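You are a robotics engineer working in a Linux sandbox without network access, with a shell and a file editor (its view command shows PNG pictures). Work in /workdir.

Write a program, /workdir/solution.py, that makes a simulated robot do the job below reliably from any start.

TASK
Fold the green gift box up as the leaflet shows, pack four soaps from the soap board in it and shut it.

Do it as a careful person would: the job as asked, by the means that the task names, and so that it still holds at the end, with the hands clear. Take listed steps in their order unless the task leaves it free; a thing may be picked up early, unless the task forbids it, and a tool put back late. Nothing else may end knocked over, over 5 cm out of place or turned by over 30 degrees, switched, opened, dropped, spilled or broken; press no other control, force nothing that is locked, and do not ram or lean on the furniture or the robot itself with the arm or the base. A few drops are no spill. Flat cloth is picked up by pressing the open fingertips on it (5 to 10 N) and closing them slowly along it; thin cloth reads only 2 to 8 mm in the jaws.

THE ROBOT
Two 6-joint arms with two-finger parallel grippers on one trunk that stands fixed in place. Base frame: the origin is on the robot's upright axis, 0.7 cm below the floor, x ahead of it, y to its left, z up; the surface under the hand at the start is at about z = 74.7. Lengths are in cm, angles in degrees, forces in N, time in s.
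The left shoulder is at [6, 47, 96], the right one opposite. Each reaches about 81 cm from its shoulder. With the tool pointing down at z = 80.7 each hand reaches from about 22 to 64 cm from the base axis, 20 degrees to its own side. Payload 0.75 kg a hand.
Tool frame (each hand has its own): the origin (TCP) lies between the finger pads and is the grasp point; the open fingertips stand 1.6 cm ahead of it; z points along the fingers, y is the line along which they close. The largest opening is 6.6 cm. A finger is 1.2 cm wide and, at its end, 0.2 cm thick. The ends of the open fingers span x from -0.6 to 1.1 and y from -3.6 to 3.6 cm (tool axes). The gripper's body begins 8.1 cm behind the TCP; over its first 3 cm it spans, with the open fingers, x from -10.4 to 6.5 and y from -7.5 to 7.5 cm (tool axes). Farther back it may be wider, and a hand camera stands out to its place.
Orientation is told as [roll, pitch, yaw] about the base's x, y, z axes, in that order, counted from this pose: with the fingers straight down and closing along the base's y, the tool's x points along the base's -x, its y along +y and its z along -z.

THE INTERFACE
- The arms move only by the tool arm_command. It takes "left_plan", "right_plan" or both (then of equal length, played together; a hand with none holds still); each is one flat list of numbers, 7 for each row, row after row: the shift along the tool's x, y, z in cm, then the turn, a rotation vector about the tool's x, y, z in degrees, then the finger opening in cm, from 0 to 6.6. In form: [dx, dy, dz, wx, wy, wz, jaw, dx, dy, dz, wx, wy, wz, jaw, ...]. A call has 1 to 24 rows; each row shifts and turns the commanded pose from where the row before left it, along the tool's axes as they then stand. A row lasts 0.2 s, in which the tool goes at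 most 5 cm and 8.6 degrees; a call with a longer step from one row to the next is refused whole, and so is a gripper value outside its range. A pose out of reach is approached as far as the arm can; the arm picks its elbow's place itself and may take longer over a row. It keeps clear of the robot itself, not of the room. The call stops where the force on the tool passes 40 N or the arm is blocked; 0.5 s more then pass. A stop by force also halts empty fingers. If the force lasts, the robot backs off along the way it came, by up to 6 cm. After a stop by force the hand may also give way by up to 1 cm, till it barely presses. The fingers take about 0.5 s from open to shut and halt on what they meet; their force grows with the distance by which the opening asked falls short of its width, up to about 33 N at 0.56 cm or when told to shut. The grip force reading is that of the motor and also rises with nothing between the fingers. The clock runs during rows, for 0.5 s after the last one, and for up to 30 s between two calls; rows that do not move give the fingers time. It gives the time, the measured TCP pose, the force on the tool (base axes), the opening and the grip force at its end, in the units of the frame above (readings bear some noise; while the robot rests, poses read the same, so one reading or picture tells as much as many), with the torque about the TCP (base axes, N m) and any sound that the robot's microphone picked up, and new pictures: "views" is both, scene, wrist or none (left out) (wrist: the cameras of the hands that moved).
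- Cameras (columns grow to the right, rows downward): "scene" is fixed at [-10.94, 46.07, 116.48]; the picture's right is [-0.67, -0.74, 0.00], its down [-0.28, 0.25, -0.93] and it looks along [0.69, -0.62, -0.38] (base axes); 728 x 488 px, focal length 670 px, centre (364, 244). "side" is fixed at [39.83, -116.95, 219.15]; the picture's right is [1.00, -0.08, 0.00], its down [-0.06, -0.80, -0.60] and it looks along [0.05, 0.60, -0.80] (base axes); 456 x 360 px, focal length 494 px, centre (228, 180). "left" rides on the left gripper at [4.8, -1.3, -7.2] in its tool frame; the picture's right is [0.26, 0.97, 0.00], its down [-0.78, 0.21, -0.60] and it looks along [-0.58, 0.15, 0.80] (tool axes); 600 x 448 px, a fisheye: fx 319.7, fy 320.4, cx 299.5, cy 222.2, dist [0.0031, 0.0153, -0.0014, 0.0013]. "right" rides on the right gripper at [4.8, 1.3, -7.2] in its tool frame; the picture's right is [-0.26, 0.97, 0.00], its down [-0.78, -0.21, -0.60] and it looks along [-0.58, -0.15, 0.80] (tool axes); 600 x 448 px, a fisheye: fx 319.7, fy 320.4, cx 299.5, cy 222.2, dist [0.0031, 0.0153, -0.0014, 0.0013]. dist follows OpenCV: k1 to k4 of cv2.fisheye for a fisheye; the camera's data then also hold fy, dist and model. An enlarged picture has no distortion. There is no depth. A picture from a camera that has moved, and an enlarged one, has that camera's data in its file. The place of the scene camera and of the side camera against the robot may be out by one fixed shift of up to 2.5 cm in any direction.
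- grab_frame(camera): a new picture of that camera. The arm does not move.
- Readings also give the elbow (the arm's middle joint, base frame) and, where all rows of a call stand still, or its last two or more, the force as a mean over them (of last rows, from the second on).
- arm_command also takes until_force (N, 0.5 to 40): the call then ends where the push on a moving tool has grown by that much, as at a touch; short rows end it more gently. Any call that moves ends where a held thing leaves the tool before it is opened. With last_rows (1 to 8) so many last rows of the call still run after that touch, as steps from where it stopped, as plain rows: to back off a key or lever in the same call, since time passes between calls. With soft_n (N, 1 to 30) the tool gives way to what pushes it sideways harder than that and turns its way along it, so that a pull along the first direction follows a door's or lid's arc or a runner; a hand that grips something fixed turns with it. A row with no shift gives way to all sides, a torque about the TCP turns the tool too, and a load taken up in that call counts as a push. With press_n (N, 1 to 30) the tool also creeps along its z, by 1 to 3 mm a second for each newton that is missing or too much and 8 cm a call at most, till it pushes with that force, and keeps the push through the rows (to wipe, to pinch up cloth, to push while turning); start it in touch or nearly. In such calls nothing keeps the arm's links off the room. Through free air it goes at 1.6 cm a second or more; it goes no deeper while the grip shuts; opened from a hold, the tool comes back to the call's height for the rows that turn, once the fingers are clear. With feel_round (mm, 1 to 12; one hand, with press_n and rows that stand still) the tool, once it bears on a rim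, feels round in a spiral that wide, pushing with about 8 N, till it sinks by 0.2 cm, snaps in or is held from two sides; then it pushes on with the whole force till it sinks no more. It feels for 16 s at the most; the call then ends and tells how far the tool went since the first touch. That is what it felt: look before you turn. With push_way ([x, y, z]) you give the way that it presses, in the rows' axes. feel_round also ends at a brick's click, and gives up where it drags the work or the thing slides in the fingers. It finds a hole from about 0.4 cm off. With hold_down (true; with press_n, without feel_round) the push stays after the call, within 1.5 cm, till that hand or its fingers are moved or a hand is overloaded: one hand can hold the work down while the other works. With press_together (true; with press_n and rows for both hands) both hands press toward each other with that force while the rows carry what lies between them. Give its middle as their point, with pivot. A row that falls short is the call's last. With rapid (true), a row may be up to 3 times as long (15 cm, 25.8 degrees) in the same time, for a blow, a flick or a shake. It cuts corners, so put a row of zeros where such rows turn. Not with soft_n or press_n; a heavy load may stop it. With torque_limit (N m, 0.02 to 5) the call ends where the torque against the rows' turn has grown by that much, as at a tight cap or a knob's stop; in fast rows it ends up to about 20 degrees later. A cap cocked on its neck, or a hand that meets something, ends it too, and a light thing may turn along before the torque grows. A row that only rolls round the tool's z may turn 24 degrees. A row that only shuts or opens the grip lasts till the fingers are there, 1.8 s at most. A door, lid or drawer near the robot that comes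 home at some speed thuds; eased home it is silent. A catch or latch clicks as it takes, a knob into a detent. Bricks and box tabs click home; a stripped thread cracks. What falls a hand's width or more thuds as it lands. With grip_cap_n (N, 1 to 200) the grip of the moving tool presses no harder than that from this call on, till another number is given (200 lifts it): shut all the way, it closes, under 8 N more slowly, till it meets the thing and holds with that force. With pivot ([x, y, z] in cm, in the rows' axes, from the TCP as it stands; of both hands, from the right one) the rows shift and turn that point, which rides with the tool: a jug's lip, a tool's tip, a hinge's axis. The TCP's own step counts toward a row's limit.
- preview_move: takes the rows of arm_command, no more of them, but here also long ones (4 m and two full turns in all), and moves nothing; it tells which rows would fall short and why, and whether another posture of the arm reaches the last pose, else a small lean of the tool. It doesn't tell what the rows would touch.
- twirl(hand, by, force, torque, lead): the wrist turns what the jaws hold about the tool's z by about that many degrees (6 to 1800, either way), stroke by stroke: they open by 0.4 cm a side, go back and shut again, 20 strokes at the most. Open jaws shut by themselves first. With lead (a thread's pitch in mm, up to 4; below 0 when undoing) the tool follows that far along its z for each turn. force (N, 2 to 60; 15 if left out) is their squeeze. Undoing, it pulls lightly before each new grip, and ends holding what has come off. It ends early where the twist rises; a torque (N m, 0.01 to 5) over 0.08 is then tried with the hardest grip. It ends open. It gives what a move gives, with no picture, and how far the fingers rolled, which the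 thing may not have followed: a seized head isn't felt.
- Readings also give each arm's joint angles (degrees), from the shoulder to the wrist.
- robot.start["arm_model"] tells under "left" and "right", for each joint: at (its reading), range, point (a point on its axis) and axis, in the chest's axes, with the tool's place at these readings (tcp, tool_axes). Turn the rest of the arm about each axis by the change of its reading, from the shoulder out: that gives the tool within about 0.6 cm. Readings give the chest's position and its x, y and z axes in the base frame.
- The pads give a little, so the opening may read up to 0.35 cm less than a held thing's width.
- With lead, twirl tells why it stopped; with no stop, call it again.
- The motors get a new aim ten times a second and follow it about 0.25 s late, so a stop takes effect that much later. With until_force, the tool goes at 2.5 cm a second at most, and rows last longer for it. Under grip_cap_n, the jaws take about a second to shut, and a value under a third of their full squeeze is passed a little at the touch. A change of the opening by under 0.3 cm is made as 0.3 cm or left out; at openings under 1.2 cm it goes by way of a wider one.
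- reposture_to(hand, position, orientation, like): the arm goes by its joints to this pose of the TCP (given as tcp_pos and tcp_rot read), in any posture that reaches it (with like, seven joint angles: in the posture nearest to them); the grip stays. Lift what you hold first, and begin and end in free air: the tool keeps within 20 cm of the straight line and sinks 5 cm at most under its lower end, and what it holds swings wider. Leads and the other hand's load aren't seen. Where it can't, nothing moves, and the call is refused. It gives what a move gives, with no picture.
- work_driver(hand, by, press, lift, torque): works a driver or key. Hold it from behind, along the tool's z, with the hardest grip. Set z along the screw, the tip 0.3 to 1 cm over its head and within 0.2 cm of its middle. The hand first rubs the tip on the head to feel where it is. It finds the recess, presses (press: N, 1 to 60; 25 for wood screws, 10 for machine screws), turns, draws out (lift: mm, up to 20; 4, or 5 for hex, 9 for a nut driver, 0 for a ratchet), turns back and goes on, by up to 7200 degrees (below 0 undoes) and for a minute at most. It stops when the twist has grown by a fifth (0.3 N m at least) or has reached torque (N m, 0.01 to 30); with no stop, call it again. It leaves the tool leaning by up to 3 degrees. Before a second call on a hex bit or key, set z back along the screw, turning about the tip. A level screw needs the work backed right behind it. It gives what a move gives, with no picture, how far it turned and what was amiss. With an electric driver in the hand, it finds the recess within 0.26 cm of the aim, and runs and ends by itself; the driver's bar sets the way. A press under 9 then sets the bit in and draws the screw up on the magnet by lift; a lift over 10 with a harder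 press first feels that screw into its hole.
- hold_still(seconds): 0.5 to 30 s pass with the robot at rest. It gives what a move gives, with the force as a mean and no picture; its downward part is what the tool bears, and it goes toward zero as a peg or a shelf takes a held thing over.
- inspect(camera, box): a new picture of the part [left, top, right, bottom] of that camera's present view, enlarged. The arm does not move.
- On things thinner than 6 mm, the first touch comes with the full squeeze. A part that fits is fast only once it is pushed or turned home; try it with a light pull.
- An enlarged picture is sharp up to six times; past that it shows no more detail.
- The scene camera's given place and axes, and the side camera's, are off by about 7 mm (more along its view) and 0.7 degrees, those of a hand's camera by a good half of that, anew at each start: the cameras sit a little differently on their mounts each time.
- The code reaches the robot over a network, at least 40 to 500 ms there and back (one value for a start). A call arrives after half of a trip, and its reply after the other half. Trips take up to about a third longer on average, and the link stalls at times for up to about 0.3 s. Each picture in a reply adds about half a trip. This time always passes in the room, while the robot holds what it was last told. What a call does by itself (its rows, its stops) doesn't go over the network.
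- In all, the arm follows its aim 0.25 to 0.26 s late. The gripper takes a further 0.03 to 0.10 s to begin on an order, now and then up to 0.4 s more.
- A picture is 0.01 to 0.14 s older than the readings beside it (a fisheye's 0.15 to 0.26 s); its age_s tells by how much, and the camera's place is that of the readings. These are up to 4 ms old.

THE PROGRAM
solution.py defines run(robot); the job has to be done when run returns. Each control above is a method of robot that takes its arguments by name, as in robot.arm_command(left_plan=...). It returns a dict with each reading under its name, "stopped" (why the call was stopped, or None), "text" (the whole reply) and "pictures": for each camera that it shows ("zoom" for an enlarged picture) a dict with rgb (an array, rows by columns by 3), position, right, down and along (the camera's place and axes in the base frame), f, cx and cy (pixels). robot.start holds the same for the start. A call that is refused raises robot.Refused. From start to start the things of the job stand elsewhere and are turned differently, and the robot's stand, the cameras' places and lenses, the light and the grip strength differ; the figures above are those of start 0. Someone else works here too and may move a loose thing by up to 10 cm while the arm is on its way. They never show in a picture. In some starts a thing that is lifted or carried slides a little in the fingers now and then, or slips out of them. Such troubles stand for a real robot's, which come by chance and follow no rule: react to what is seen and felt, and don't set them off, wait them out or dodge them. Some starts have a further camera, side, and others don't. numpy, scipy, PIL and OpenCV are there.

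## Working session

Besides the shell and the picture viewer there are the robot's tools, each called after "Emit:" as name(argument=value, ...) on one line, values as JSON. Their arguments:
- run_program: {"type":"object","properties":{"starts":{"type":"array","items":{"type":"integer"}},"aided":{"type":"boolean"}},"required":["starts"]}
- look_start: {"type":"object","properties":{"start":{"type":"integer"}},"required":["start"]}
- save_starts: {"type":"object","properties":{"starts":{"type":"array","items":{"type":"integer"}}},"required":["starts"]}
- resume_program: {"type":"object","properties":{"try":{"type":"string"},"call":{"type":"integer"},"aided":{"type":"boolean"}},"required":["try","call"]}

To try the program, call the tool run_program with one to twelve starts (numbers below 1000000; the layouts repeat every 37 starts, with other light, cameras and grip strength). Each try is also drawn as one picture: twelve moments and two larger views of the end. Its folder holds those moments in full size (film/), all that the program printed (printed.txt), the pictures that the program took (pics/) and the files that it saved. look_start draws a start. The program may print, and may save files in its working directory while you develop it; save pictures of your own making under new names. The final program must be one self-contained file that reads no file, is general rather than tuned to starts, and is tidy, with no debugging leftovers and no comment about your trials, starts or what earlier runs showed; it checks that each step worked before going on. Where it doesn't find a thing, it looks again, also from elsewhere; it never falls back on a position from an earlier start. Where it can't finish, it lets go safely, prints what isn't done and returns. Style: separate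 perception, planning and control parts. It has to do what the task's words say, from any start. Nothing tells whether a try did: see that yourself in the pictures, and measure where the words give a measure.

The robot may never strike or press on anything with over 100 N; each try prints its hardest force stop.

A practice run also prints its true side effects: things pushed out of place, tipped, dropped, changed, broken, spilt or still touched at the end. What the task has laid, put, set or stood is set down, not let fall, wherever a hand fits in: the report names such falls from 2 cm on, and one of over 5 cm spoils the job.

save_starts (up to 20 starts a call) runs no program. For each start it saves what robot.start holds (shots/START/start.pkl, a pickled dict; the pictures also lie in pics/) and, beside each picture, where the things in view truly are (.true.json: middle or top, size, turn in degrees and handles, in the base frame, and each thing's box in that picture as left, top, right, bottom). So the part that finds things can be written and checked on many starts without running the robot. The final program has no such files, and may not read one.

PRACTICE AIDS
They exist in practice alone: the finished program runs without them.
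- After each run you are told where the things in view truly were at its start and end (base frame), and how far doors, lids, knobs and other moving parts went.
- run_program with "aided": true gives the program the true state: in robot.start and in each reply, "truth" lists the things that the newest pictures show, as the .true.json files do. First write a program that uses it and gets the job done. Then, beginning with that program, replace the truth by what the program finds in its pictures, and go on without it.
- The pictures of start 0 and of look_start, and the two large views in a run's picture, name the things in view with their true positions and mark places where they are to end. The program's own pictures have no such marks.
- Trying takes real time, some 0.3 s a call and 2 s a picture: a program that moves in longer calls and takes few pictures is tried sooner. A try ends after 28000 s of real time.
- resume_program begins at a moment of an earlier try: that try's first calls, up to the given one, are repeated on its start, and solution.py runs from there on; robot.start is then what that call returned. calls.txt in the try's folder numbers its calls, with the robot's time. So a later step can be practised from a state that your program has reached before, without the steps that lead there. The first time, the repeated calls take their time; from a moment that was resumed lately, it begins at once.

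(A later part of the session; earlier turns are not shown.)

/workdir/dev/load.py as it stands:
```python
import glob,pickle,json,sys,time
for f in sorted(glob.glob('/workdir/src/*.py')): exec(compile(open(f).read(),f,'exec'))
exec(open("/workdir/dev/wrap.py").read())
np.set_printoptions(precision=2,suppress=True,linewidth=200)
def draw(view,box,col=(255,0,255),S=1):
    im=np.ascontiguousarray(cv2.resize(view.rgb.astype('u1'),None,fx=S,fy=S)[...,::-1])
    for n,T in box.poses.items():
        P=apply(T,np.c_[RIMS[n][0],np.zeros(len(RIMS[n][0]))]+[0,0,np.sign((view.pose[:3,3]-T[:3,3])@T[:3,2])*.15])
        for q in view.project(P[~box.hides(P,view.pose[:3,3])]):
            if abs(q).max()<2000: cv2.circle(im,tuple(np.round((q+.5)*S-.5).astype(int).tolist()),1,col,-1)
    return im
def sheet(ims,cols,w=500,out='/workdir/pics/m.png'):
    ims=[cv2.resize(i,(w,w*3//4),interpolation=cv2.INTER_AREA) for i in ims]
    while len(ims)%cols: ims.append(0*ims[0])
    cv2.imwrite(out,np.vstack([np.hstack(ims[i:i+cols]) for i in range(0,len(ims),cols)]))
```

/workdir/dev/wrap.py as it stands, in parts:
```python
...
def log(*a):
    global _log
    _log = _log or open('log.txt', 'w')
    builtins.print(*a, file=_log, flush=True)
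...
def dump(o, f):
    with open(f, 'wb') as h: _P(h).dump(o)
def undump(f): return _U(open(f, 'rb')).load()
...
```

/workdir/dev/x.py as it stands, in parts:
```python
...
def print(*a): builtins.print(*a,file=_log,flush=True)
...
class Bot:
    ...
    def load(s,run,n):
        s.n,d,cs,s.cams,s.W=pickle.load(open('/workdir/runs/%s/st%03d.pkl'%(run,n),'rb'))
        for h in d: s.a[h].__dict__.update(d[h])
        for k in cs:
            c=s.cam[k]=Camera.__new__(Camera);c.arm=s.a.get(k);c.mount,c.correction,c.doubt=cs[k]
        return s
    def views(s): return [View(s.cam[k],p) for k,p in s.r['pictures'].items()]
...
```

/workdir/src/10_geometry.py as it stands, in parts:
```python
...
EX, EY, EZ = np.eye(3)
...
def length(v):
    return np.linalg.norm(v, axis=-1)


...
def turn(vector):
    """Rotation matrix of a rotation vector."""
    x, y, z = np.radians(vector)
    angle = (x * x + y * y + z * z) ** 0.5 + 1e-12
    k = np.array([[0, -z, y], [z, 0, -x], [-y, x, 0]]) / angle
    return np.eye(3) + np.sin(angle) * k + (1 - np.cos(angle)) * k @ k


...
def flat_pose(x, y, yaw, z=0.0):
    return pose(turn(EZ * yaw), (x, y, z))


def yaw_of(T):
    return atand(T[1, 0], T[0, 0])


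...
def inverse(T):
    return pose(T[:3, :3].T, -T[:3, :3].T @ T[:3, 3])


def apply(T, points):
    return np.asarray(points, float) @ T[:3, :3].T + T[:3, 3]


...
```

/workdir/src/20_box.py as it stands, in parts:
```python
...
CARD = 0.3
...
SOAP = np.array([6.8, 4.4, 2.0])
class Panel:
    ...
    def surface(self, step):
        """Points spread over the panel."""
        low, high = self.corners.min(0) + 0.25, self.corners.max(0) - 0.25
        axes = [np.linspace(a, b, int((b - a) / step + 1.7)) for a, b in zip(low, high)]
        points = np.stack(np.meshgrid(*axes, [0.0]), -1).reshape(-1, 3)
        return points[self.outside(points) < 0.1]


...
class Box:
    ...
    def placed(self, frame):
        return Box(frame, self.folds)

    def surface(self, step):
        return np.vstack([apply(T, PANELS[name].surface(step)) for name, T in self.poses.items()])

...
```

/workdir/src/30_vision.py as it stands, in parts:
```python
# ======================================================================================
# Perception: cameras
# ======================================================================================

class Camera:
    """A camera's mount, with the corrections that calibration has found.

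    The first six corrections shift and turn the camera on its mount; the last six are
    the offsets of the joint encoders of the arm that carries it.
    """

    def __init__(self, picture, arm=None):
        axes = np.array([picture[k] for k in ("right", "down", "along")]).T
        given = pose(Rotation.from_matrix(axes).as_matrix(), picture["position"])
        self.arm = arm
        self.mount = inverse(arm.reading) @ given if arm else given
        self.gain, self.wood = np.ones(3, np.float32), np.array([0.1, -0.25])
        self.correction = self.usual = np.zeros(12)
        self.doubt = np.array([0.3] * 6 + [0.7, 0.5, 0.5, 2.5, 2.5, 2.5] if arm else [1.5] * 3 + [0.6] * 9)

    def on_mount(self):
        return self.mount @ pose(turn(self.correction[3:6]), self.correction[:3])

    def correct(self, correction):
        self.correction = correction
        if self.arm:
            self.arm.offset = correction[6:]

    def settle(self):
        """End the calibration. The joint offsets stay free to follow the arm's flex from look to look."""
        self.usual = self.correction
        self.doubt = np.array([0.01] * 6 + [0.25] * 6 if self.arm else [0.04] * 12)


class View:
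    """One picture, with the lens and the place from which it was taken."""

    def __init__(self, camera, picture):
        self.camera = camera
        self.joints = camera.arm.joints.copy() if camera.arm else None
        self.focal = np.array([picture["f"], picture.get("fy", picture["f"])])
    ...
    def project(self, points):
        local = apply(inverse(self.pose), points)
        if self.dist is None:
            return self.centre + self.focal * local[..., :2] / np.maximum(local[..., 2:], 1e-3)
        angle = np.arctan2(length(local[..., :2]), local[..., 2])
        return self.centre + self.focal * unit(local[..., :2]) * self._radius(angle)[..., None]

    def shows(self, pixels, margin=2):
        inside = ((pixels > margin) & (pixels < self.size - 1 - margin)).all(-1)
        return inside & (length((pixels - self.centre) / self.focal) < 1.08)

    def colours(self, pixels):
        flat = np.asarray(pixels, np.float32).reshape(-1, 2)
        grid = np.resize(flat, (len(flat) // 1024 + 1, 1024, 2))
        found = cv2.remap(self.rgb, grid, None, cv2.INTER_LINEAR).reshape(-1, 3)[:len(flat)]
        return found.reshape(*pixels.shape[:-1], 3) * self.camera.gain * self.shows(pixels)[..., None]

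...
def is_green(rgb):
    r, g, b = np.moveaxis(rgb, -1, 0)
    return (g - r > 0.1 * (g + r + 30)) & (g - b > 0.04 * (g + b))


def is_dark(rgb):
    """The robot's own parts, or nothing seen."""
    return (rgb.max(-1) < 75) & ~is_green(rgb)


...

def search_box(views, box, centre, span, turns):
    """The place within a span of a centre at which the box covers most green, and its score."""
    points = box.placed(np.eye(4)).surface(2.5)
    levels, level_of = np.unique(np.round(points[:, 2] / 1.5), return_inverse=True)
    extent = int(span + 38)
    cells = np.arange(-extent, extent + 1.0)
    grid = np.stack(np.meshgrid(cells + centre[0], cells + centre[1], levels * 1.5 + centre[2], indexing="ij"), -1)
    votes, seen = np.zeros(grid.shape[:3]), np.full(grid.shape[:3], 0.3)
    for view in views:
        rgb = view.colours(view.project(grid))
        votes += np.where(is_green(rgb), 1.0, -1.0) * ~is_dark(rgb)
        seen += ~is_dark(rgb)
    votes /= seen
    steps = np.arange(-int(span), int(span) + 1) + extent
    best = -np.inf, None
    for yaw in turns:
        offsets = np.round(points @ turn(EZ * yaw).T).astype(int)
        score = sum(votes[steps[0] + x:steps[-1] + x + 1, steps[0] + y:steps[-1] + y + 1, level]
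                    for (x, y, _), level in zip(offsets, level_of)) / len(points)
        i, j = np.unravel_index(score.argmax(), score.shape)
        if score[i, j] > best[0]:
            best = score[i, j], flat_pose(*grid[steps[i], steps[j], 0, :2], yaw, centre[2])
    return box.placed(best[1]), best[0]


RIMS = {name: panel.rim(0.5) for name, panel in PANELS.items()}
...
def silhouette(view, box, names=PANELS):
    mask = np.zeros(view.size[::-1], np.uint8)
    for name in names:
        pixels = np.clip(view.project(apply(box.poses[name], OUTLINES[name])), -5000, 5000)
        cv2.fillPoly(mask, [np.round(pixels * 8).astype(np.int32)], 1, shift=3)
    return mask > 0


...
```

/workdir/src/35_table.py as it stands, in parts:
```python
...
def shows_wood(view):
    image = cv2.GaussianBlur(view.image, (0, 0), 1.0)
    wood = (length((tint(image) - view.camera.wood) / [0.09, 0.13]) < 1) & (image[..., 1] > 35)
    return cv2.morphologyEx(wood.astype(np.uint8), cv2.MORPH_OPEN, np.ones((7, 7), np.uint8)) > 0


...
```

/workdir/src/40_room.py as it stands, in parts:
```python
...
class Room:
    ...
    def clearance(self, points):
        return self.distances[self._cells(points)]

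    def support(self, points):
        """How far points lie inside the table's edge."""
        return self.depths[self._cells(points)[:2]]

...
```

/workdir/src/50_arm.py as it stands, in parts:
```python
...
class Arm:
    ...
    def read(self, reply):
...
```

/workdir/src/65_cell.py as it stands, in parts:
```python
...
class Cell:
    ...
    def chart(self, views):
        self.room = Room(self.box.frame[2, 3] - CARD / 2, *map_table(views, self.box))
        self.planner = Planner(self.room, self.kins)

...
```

View /workdir/pics/m.png

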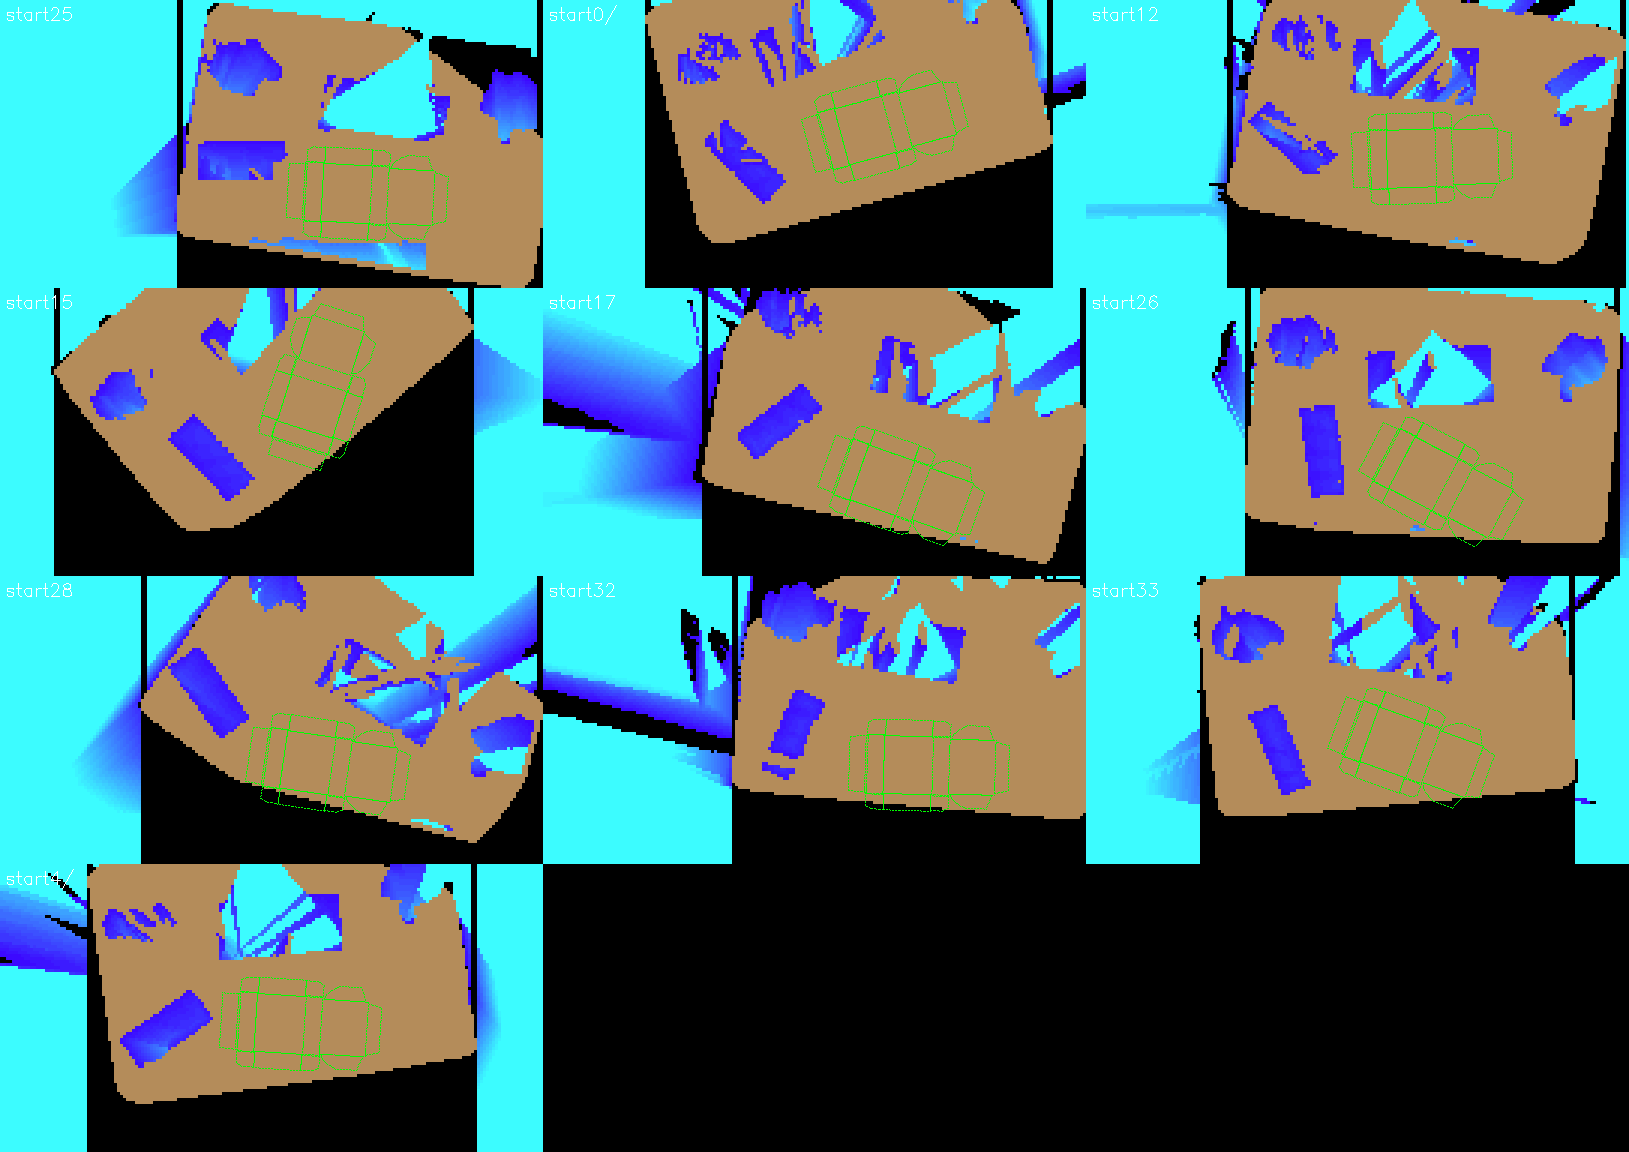

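```bash
cd /workdir && cat > /tmp/a.py <<'E'
exec(open('/workdir/dev/load.py').read())
ims=[]
for n,idx in ((0,(0,1,2,3,5,6,10,11)),(28,(0,1,2,3,5,6,10,11))):
    c,F,truth=undump(f'runs/064_start{n}/cell.pkl')
    for i in idx:
        v=c.views[i];im=np.clip(v.image,0,255).astype('u1')[...,::-1].copy();m=shows_wood(v)
        cs,_=cv2.findContours(m.astype('u1'),cv2.RETR_LIST,1);cv2.drawContours(im,cs,-1,(255,0,255),2);ims.append(im)
sheet(ims,4,380)
E
python3 /tmp/a.py
```

```text
(no output)
```

View /workdir/pics/m.png

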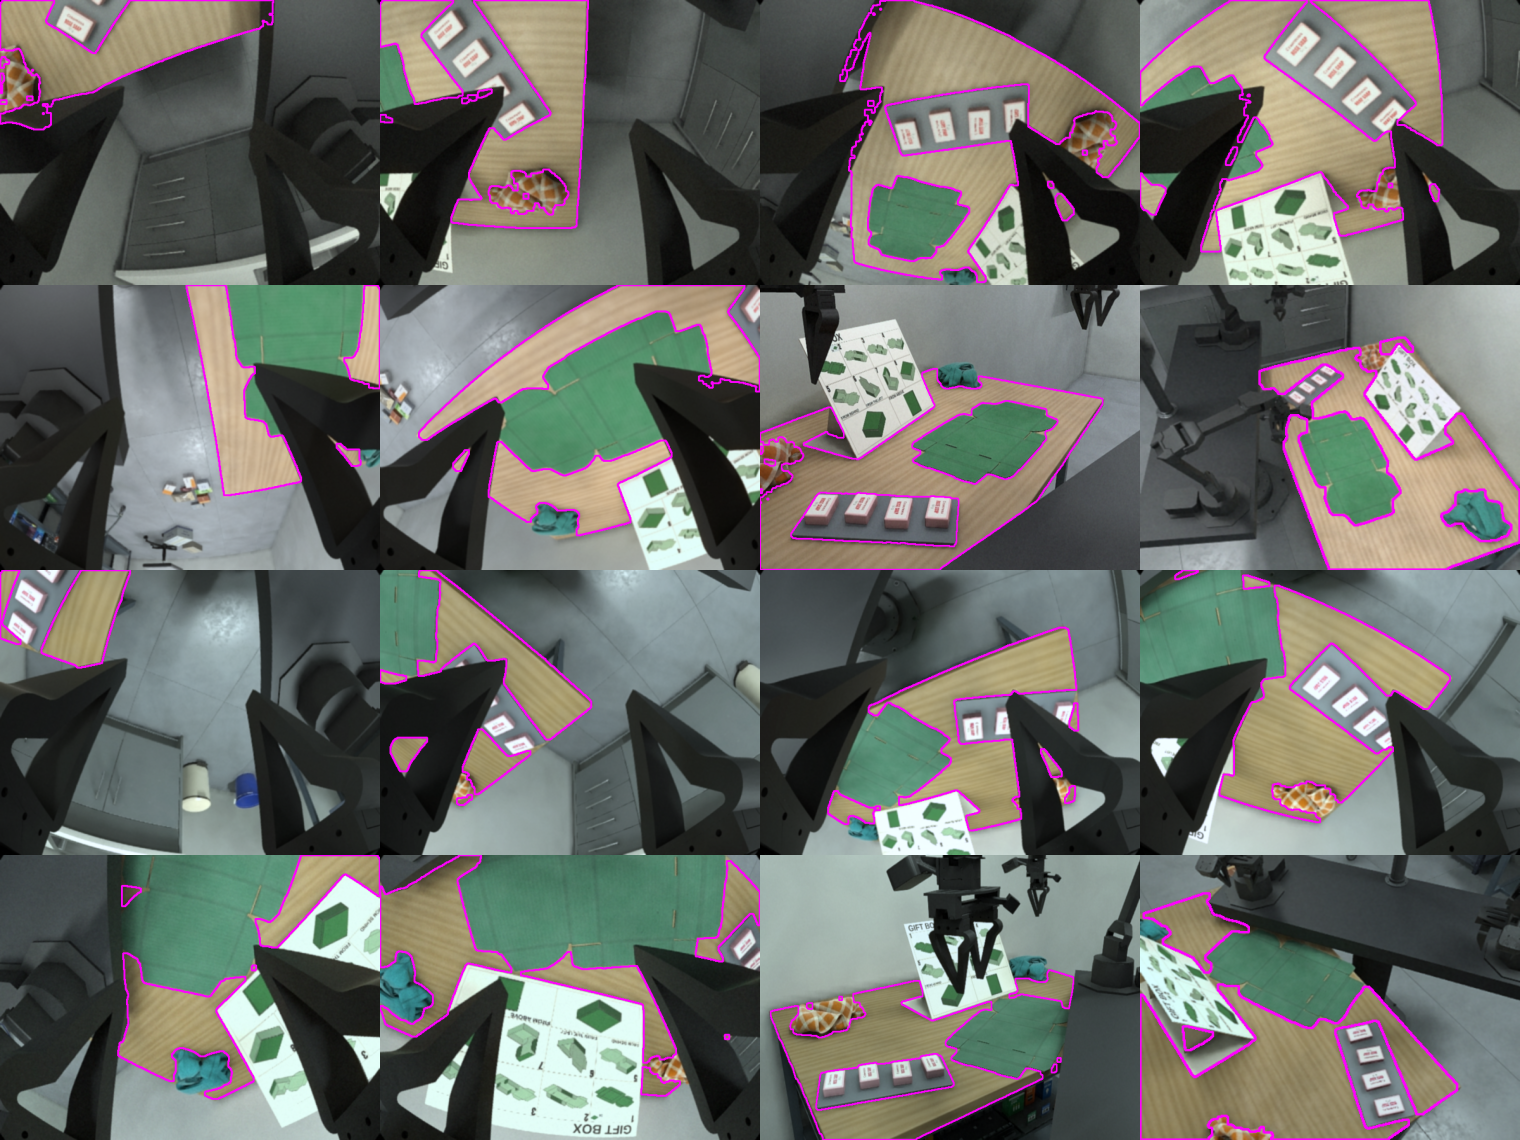

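```bash
cd /workdir && grep -h -o '"name": "gift box leaflet"[^}]*' shots/*/pics/*.true.json | sort -u | head -5; python3 - <<'E'
import json,glob
seen=set()
for f in glob.glob('shots/*/pics/*.true.json'):
    d=json.load(open(f)); d=d if isinstance(d,list) else d.get('things',d)
    for t in d:
        if 'leaflet' in t['name'] and f.split('/')[1] not in seen: seen.add(f.split('/')[1]);print(f.split('/')[1],t)
E
```

```text
"name": "gift box leaflet", "centre": [57.8, -41.6, 86.4], "size": [42.0, 19.3, 26.5], "yaw": -101.0, "tilt": 0, "foot_top_z": [73.1, 99.6], "box": [-58, 71, 110, 328]
"name": "gift box leaflet", "centre": [57.8, -41.6, 86.4], "size": [42.0, 19.3, 26.5], "yaw": -101.0, "tilt": 0, "foot_top_z": [73.1, 99.6], "box": [255, 88, 375, 216]
"name": "gift box leaflet", "centre": [57.8, -41.6, 86.4], "size": [42.0, 19.3, 26.5], "yaw": -101.0, "tilt": 0, "foot_top_z": [73.1, 99.6], "box": [32, 192, 483, 495]
"name": "gift box leaflet", "centre": [57.8, -41.6, 86.4], "size": [42.0, 19.3, 26.5], "yaw": -101.0, "tilt": 0, "foot_top_z": [73.1, 99.6], "box": [91, 40, 323, 269]
"name": "gift box leaflet", "centre": [63.2, -16.0, 87.4], "size": [42.0, 19.3, 26.5], "yaw": -101.0, "tilt": 0, "foot_top_z": [74.1, 100.7], "box": [-63, 53, 106, 434]
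17 {'name': 'gift box leaflet', 'centre': [65.2, -44.6, 87.3], 'size': [42.0, 19.3, 26.5], 'yaw': -105.0, 'tilt': 0, 'foot_top_z': [74.0, 100.5], 'box': [255, 45, 456, 251]}
25 {'name': 'gift box leaflet', 'centre': [57.8, -41.6, 86.4], 'size': [42.0, 19.3, 26.5], 'yaw': -101.0, 'tilt': 0, 'foot_top_z': [73.1, 99.6], 'box': [255, 88, 375, 216]}
16 {'name': 'gift box leaflet', 'centre': [63.2, -16.0, 87.4], 'size': [42.0, 19.3, 26.5], 'yaw': -101.0, 'tilt': 0, 'foot_top_z': [74.1, 100.7], 'box': [272, 97, 374, 225]}
34 {'name': 'gift box leaflet', 'centre': [72.1, -26.8, 86.8], 'size': [42.0, 19.3, 26.5], 'yaw': -79.0, 'tilt': 0, 'foot_top_z': [73.6, 100.1], 'box': [266, 73, 391, 222]}
```

```bash
cd /workdir && python3 - <<'E'
s=open('src/30_vision.py').read()
i=s.index('def search_box');j=s.index('RIMS = ')
s=s[:i]+'''def best_match(votes, margin, points, layers, turns):
    """Where, in cells from the margin, and at which turn points gather most votes, each in its layer; and the mean vote."""
    rows, columns = np.subtract(votes.shape[:2], 2 * margin)
    best = None, None, -np.inf
    for yaw in turns:
        offsets = np.round(points @ turn(EZ * yaw).T).astype(int) + margin
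        score = sum(votes[x:x + rows, y:y + columns, layer] for (x, y, _), layer in zip(offsets, layers)) / len(points)
        if score.max() > best[2]:
            best = np.array(np.unravel_index(score.argmax(), score.shape)), yaw, score.max()
    return best


def search_box(views, box, centre, span, turns):
    """The place within a span of a centre at which the box covers most green, and its score."""
    points = box.placed(np.eye(4)).surface(2.5)
    levels, level_of = np.unique(np.round(points[:, 2] / 1.5), return_inverse=True)
    cells = np.arange(-span - 38, span + 39.0)
    grid = np.stack(np.meshgrid(cells, cells, levels * 1.5, indexing="ij"), -1) + centre
    votes, seen = np.zeros(grid.shape[:3]), np.full(grid.shape[:3], 0.3)
    for view in views:
        rgb = view.colours(view.project(grid))
        votes += np.where(is_green(rgb), 1.0, -1.0) * ~is_dark(rgb)
        seen += ~is_dark(rgb)
    cell, yaw, score = best_match(votes / seen, 38, points, level_of, turns)
    return box.placed(flat_pose(*(cell - span + centre[:2]), yaw, centre[2])), score


'''+s[j:]
s=s.replace("self.gain, self.wood = np.ones(3, np.float32), np.array([0.1, -0.25])","self.gain, self.wood = np.ones(3, np.float32), np.array([150, 135, 105])")
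open('src/30_vision.py','w').write(s)
open('src/35_table.py','w').write('''# ======================================================================================
# Perception: the table and what stands on it
# ======================================================================================

MAP_CORNER, MAP_SHAPE = np.array([0, -95, 0]), (96, 181, 36)
AROUND_BLANK = np.vstack([np.c_[places + 3 * normals, np.zeros(len(places))] for places, normals in RIMS.values()])
LEAFLET, LEAFLET_SLOPE = np.array([19.3, 42.0, 26.5]), 1.9


def tint(rgb):
    """Red and blue against green, which shade does not change."""
    return np.log((rgb[..., [0, 2]] + 2) / (rgb[..., [1]] + 2))


def balance_colours(views, blank):
    """Set each camera's gains so that table and card lie alike on either side of the test for green."""
    for camera in {view.camera for view in views}:
        own = [view for view in views if view.camera is camera]
        wood = np.vstack([view.colours(view.project(apply(blank.frame, AROUND_BLANK))) for view in own])
        card = np.vstack([view.colours(view.project(blank.surface(1.0))) for view in own])
        wood, card = wood[~is_dark(wood) & ~is_green(wood)], card[is_green(card)]
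        if min(len(wood), len(card)) >= 30:
            red, blue = np.exp([-0.2, -0.25] - (np.median(tint(wood), 0) + np.median(tint(card), 0)) / 2)
            camera.gain *= np.float32([red, 1, blue])
            camera.wood = np.median(wood / wood[:, [1]], 0) * np.median(wood[:, 1]) * [red, 1, blue]


def shows_wood(view):
    image, wood = cv2.GaussianBlur(view.image, (0, 0), 1.0), view.camera.wood
    mask = (length((tint(image) - tint(wood)) / [0.09, 0.13]) < 1) & (image[..., 1] > 0.38 * wood[1])
    return cv2.morphologyEx(mask.astype(np.uint8), cv2.MORPH_OPEN, np.ones((7, 7), np.uint8)) > 0


def carve(views, masks, points):
    """How many views show their mask through each point."""
    count = np.zeros(points.shape[:-1], int)
    for view, mask in zip(views, masks):
        pixels = view.project(points)
        columns, rows = np.moveaxis(np.clip(np.round(pixels), 0, view.size - 1).astype(int), -1, 0)
        count += mask[rows, columns] & view.shows(pixels)
    return count


def with_leaflet(heights, bareness):
    """The heights with the leaflet's slope put in. It is hollow, so it is found by its foot."""
    foot = [(x, y, 0) for x in (1, 2, 4, 7) for y in range(-20, 21, 2)]
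    around = [(x, y, 0) for x in (-1, -2, -4) for y in range(-22, 23, 2)] + list(product(range(7), (-23, -22, 22, 23), (0,)))
    votes = np.pad(np.stack([-bareness, bareness], -1), ((25, 25), (25, 25), (0, 0)))
    cell, yaw, score = best_match(votes, 25, np.array(foot + around), [0] * len(foot) + [1] * len(around), range(-80, 81, 2))
    if score < 0.45:
        return heights
    cells = np.stack([*np.indices(heights.shape), 0 * heights], -1)
    depth, aside, _ = np.moveaxis(apply(inverse(flat_pose(*cell, yaw)), cells), -1, 0)
    slope = np.clip(LEAFLET_SLOPE * (depth + 0.8), 0, LEAFLET[2] + 1)
    return np.where((depth > -1.5) & (np.abs(aside) < LEAFLET[1] / 2 + 1), slope, heights)


def map_table(views, blank):
    """Maps, in cells of 1 cm, of where the table is and of how high things may stand on it."""
    cells = np.moveaxis(np.indices((*MAP_SHAPE[:2], 28)), 0, -1) + MAP_CORNER + EZ * (blank.frame[2, 3] - CARD / 2)
    woods = [shows_wood(view) for view in views]
    grounds = [wood | ndimage.binary_dilation(silhouette(view, blank) & is_green(view.image), iterations=4)
               for view, wood in zip(views, woods)]
    clear = carve(views, grounds, cells)
    covered = carve(views, [~ground & ~is_dark(view.image) for view, ground in zip(views, grounds)], cells[:, :, 0])
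    free = clear > (covered[..., None] > 1)
    patches, _ = ndimage.label(ndimage.binary_opening(free[..., 0], iterations=2))
    bare = (patches == np.bincount(patches[patches > 0]).argmax()) & (carve(views, woods, cells[:, :, 0]) > 1)
    hull = cv2.convexHull(np.argwhere(ndimage.binary_opening(bare, iterations=2))[:, ::-1].astype(np.int32))
    top = cv2.fillConvexPoly(np.zeros(MAP_SHAPE[:2], np.uint8), hull, 1) > 0
    before_table = ~np.maximum.accumulate(ndimage.binary_erosion(top, iterations=3), 0) & top.any(0) | (cells[:, :, 0, 0] < 20)
    heights = np.where(before_table, 0, np.where(free.any(-1), free.argmax(-1), free.shape[-1]))
    return top, with_leaflet(heights, top * (clear[..., 0] - covered) / (clear[..., 0] + covered + 0.5))


''')
E
sed -i 's/S=3/S=2/' dev/map1.py; timeout 550 python3 dev/map1.py | cut -c1-90
```

```text
runs/063_start25/cell.pkl [-0.47  0.37  0.22  0.04] [-0.18 -0.22 -0.18 -0.63] 30 0.0
runs/064_start0/cell.pkl [-0.36  0.26  0.19  0.26] [-0.21  0.2   0.03  0.37] 32 0.0
runs/064_start12/cell.pkl [ 0.16 -0.18  0.03 -0.12] [ 0.25 -0.09  0.08  0.22] 32 0.0
runs/064_start15/cell.pkl [-0.12  0.13  0.02 -0.13] [-0.    0.03 -0.01 -0.21] 32 0.0
runs/064_start17/cell.pkl [-0.68  0.05  0.23 -0.07] [-0.63 -0.33  0.13 -0.59] 32 0.0
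runs/064_start26/cell.pkl [-0.19  0.07 -0.01 -0.  ] [ 0.05 -0.06 -0.19  0.03] 32 0.0
runs/064_start28/cell.pkl [-0.52  0.16  0.29  0.15] [-0.36 -0.07  0.   -0.21] 32 0.0
runs/064_start32/cell.pkl [-0.48 -0.11  0.06 -0.16] [-0.36 -0.23 -0.12 -0.36] 28 0.0
runs/064_start33/cell.pkl [-0.08 -0.13  0.16 -0.09] [-0.01 -0.28  0.02 -0.16] 32 0.0
runs/064_start4/cell.pkl [-0.66 -0.23  0.4  -0.3 ] [-0.5  -0.38 -0.16 -0.35] 32 0.0
```

View /workdir/pics/m.png

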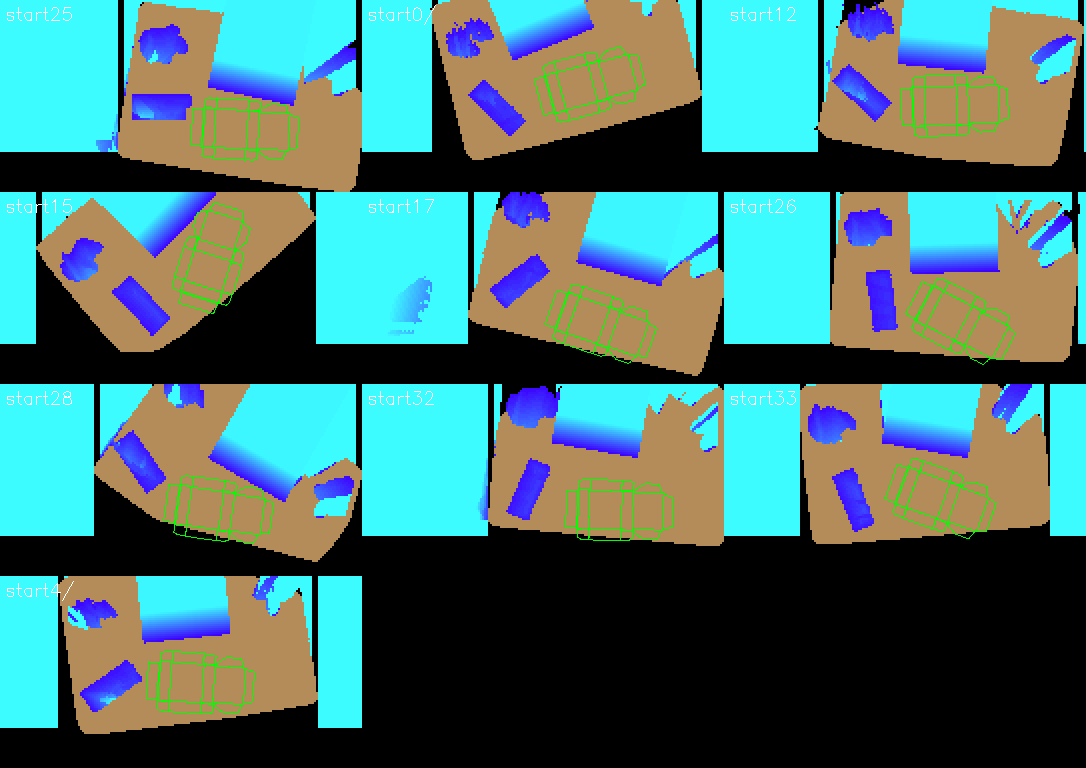

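```bash
cd /workdir && cat > /tmp/a.py <<'E'
exec(open('/workdir/dev/load.py').read())
rows=[]
for f in sorted(glob.glob('runs/06[34]*/cell.pkl'))[::2]:
    c,F,truth=undump(f);S=[t for t in truth if t['name']=='soap'];p=np.array(S[0]['centre'])+[0,0,1]
    g=np.stack(np.meshgrid(*[np.arange(-8,8,.1)]*2,[0],indexing='ij'),-1)[:,:,0]+p
    ims=[]
    for v in c.views:
        im=v.colours(v.project(g))
        if im[60:100,60:100].mean()>80: ims.append(np.clip(im,0,255).astype('u1')[...,::-1]);print(f[9:16],v.camera.wood.round(),np.median(im[65:95,65:95],(0,1)).round()) if len(ims) in(1,5) else 0
    ims=(ims+[0*ims[0]]*9)[:9];rows.append(np.hstack(ims))
cv2.imwrite('pics/m.png',np.vstack(rows))
E
python3 /tmp/a.py
```

```text
start25 [156. 147. 111.] [220. 211. 208.]
start25 [135. 128.  94.] [190. 179. 177.]
start12 [176. 162. 132.] [232. 219. 214.]
start12 [181. 164. 132.] [224. 217. 203.]
start17 [194. 175. 143.] [221. 209. 202.]
start17 [209. 196. 163.] [224. 225. 211.]
start28 [170. 159. 115.] [224. 220. 224.]
start28 [165. 152. 112.] [212. 206. 214.]
start33 [214. 189. 145.] [262. 249. 247.]
start33 [214. 189. 145.] [219. 184. 187.]
```

View /workdir/pics/m.png

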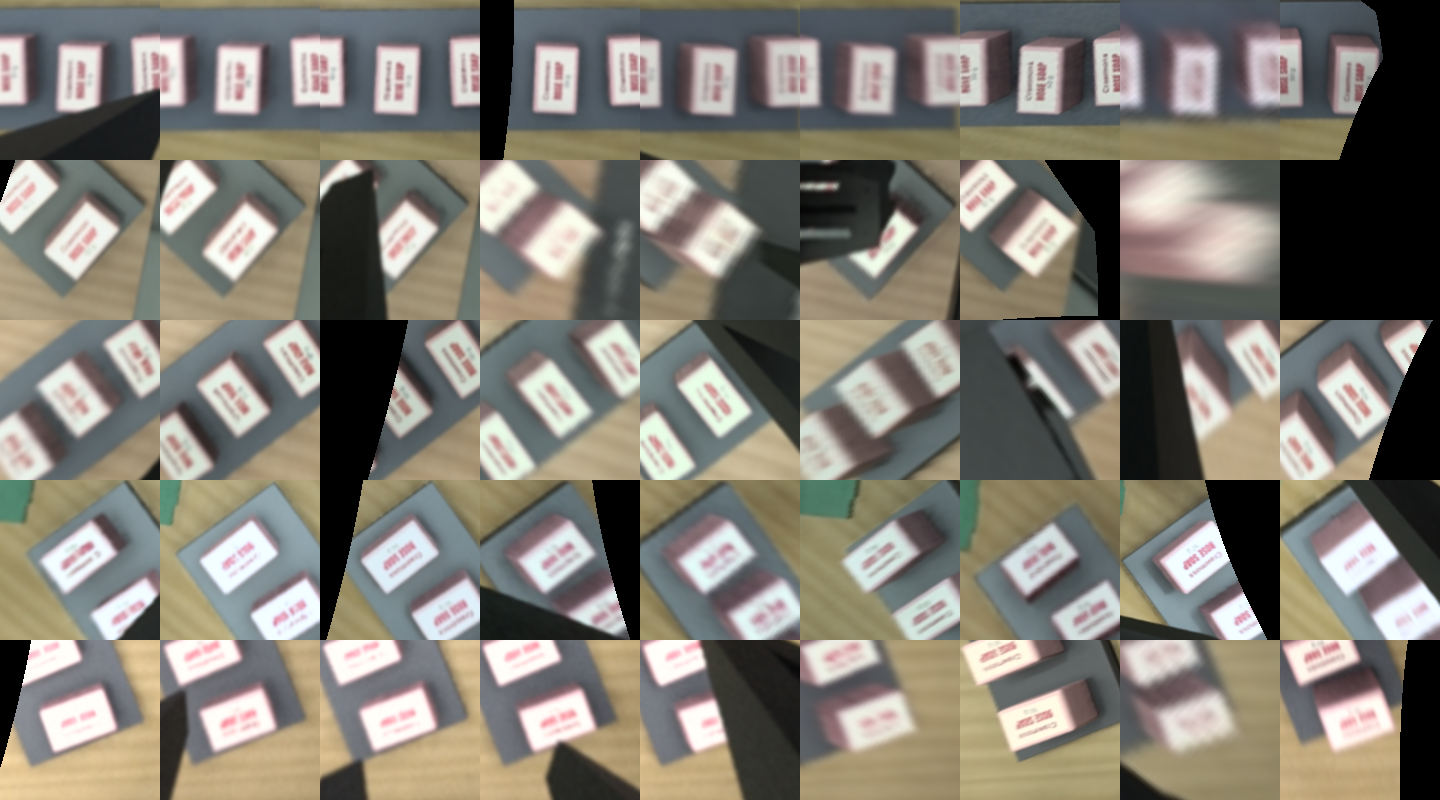

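```bash
cd /workdir && cat > src/37_soaps.py <<'E'
# ======================================================================================
# Perception: the soaps
# ======================================================================================

Soap = namedtuple("Soap", "frame size")
BOARD = 0.8
SOAP_SIZES = [SOAP, SOAP[[0, 2, 1]], SOAP[[1, 2, 0]]]
CUBE = np.array(list(product((-0.5, 0.5), (-0.5, 0.5), (0, 1))))


def soap_votes(view):
    """1 where a view shows the pink or white of a wrapper, -1 where it shows something else, near 0 in the dark."""
    image, wood = view.image, view.camera.wood
    red, blue = np.moveaxis(tint(image) - tint(wood), -1, 0)
    pink = (red > -0.02) & (blue > 0.1) & (red + blue > 0.2) & (image[..., 0] > 0.3 * wood[0])
    white = (blue > 0.12) & (image[..., 0] > 0.92 * wood[0]) | (view.rgb.min(-1) > 235)
    soap = cv2.morphologyEx((pink | white).astype(np.uint8), cv2.MORPH_CLOSE, np.ones((3, 3), np.uint8))
    return np.where(soap, 1, np.where(is_dark(image), -0.1, -1)).astype(np.float32)


def soap_cover(votes, soap):
    """The votes within a soap's silhouettes: their sum and the sum of their weights."""
    total = np.zeros(2)
    for view, vote in votes.items():
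        pixels = view.project(apply(soap.frame, CUBE * soap.size))
        low, high = np.clip([pixels.min(0), pixels.max(0) + 2], 0, view.size).astype(int)
        if view.shows(pixels).any():
            mask = np.zeros((high - low)[::-1], np.uint8)
            cv2.fillConvexPoly(mask, cv2.convexHull(np.round((pixels - low) * 8).astype(np.int32)), 1, shift=3)
            inside = vote[low[1]:high[1], low[0]:high[0]][mask > 0]
            total += np.array([inside.sum(), np.abs(inside).sum()]) / cv2.contourArea(cv2.convexHull(np.float32(pixels))) ** 0.5
    return total


def fit_soap(votes, soap):
    """The soap where its silhouettes show least of anything else, and the share of them that shows wrapper."""
    def share(frame):
        total, weight = soap_cover(votes, soap._replace(frame=frame))
        return (1 + total / (weight + 3)) / 2

    frame, best = soap.frame, share(soap.frame)
    for step in (1.2, 0.6, 0.3, 0.12):
        for _ in range(6):
            trials = [frame @ flat_pose(*change) for change in np.vstack([np.diag([s, s, 10 * s]) for s in (step, -step)])]
            shares = [share(trial) for trial in trials]
            if max(shares) <= best:
                break
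            frame, best = trials[np.argmax(shares)], max(shares)
    return soap._replace(frame=frame), best


def find_soaps(views, room):
    """All soaps that the views show on the board, on the table or on the card."""
    votes = {view: soap_votes(view) for view in views}
    grid = np.moveaxis(np.indices((170, 280, 1)), 0, -1)[:, :, 0] / 2 + [8, -75, room.table + 1.7]
    wrapper = carve(views, [vote > 0 for vote in votes.values()], grid)
    other = carve(views, [vote < -0.5 for vote in votes.values()], grid)
    likely = (wrapper >= 1) & (wrapper >= 3 * other) & (room.support(grid) > 0) & (room.clearance(grid + 11 * EZ) > 1)
    inside = np.array(list(product(range(-6, 7, 2), range(-3, 4, 2), (0,))))
    around = np.array([*product(range(-6, 7, 2), (-7, 7), (0,)), *product((-10, 10), range(-4, 5, 2), (0,))])
    field, soaps = np.stack([np.where(likely, 1.0, -1.0), np.where(likely, -1.0, 1.0)], -1), []
    for _ in range(8):
        cell, yaw, score = best_match(field, 12, np.vstack([inside, around]), [0] * len(inside) + [1] * len(around), range(0, 180, 10))
        if score < 0.25:
            break
        place = grid[tuple(cell + 12)]
        field[length(grid - place) < 3.8, 0] = -3
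        fits = [fit_soap(votes, Soap(flat_pose(*place[:2], yaw, room.table + level), size))
                for size in SOAP_SIZES for level in (0, BOARD)]
        soap, share = max(fits, key=lambda fit: fit[1] + 0.03 * (fit[0].size is SOAP))
        if share > 0.8 and is_rosy(views, soap):
            soaps.append(soap)
    return soaps


def is_rosy(views, soap):
    """Tells a soap from other white things."""
    points = apply(soap.frame, np.array(list(product(np.linspace(-0.5, 0.5, 9), np.linspace(-0.5, 0.5, 9), (0.3, 1)))) * soap.size)
    colours = [(view.colours(view.project(points)), view.camera.wood) for view in views]
    red, blue = np.vstack([tint(rgb[~is_dark(rgb)]) - tint(wood) for rgb, wood in colours]).T
    return ((red > 0) & (blue > 0.12)).sum() > 0.1 * len(red)


E
python3 - <<'E'
s=open('/workdir/src/35_table.py').read()
i=s.index('    before_table =')
s=s[:i]+'''    beside = np.where((ndimage.distance_transform_edt(~top) < 15) | (cells[:, :, 0, 0] < 45), 0, LEAFLET[2])
    heights = np.where(ndimage.binary_erosion(top, iterations=2), np.where(free.any(-1), free.argmax(-1), 28), beside)
    return top, with_leaflet(heights * (cells[:, :, 0, 0] > 20), top * (clear[..., 0] - covered) / (clear[..., 0] + covered + 0.5))


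'''
s=s.replace("slope, heights)","slope, np.minimum(heights, 9))").replace("It is hollow, so it is found by its foot.","It is the one tall thing; being hollow, it is found by its foot.")
s=s.replace('''    beside = np.where((ndimage.distance_transform_edt(~top) < 15) | (cells[:, :, 0, 0] < 45), 0, LEAFLET[2])
    heights = np.where(ndimage.binary_erosion(top, iterations=2), np.where(free.any(-1), free.argmax(-1), 28), beside)
    return top, with_leaflet(heights * (cells[:, :, 0, 0] > 20), top''','''    in_sight = ndimage.binary_erosion(top, iterations=2) & (cells[:, :, 0, 0] > 20)
    heights = np.where(free.any(-1), free.argmax(-1), free.shape[-1]) * in_sight
    return top, with_leaflet(heights, top''')
open('/workdir/src/35_table.py','w').write(s)
E
cat > dev/soap1.py <<'E'
exec(open('/workdir/dev/load.py').read())
for f in sorted(glob.glob('runs/06[34]*/cell.pkl')):
    c,F,truth=undump(f);S=[t for t in truth if t['name']=='soap'];W=c.box.frame@inverse(F)
    if len(sys.argv)>1: c.chart(c.views);dump((c,F,truth),f)
    for vs in (c.views[:5]+c.views[10:10+len(c.fixed)],):
        t0=time.time();r=find_soaps(vs,c.room);o=[]
        for s in r:
            t=min(S,key=lambda t:length(apply(W,t['centre'])-s.frame[:3,3]));e=s.frame[:3,3]+EZ-apply(W,t['centre'])
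            o.append(f"{e.round(1)}{(yaw_of(s.frame)-t['yaw']+90)%180-90:.0f} h{s.size[2]:.0f}")
        print(f[9:16],len(r),*o,'%.1fs'%(time.time()-t0))
E
timeout 550 python3 dev/soap1.py 1 | sed 's/  */ /g'
```

```text
start25 4 [-0.1 -0.1 -0. ]-2 h2 [-0. 0. -0.]1 h2 [ 0.3 -0.6 -0.9]1 h2 [-0.1 -0.1 -0. ]-2 h2 2.2s
start0/ 4 [ 0.4 -0.3 -0.8]-0 h2 [ 0.1 -0. 0. ]2 h2 [ 0.1 -0.1 0. ]3 h2 [ 0.7 0. -0.8]4 h2 2.3s
start12 2 [ 0.1 -0.1 -0. ]-1 h2 [ 0.3 -0. -0. ]2 h2 1.2s
start15 4 [-0.2 -0.2 0. ]0 h2 [-0.2 -0.1 0. ]-0 h2 [-0.2 -0.1 0. ]-0 h2 [-0.2 -0.2 0. ]0 h2 2.1s
start17 3 [ 0.6 -0.4 -0.8]-0 h2 [ 0.2 -0.1 -0. ]-7 h2 [ 0.1 0.3 -0. ]-0 h2 1.5s
start26 4 [-0. -0.1 -0. ]1 h2 [ 0. 0. -0.]-1 h2 [ 0.2 0.1 -0. ]-4 h2 [ 0.1 -0. -0. ]-1 h2 2.4s
start28 4 [ 0.1 -0.1 -0. ]-1 h2 [ 0. -0. -0.]-0 h2 [-0.1 0.1 -0. ]2 h2 [ 0.2 -0.1 -0. ]1 h2 2.2s
start32 4 [ 0. -0. -0.]-0 h2 [ 0.1 0.1 -0. ]-0 h2 [-0. 0.1 -0. ]1 h2 [ 0. 0.1 -0. ]-0 h2 2.1s
start33 4 [-0.1 0.2 0. ]1 h2 [-0.1 0. 0. ]-1 h2 [-0.1 0. 0. ]-0 h2 [-0.1 0.1 0. ]-1 h2 2.2s
start4/ 4 [ 0.3 0.3 -0.8]1 h2 [ 0.2 0.5 -0.8]3 h2 [ 0.1 0. -0. ]-3 h2 [ 0.1 -0.2 -0. ]1 h2 2.1s
```

```bash
cd /workdir && cat > /tmp/a.py <<'E'
exec(open('/workdir/dev/load.py').read())
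ims=[]
for n in (12,17):
    c,F,truth=undump(f'runs/064_start{n}/cell.pkl');S=[t for t in truth if t['name']=='soap'];p=np.mean([t['centre'] for t in S],0)
    g=np.stack(np.meshgrid(*[np.arange(-20,20,.2)]*2,[0],indexing='ij'),-1)[:,:,0]+p
    row=[]
    for v in c.views[:5]+c.views[10:12]:
        im=np.clip(v.colours(v.project(g)),0,255).astype('u1')[...,::-1].copy();vt=soap_votes(v)
        m=128+127*carve([v],[vt>0],g)-127*carve([v],[vt<-.5],g);row.append(np.vstack([im,np.dstack([m]*3).astype('u1')]))
    ims.append(np.hstack(row))
cv2.imwrite('pics/m.png',np.vstack(ims))
E
python3 /tmp/a.py
```

```text
(no output)
```

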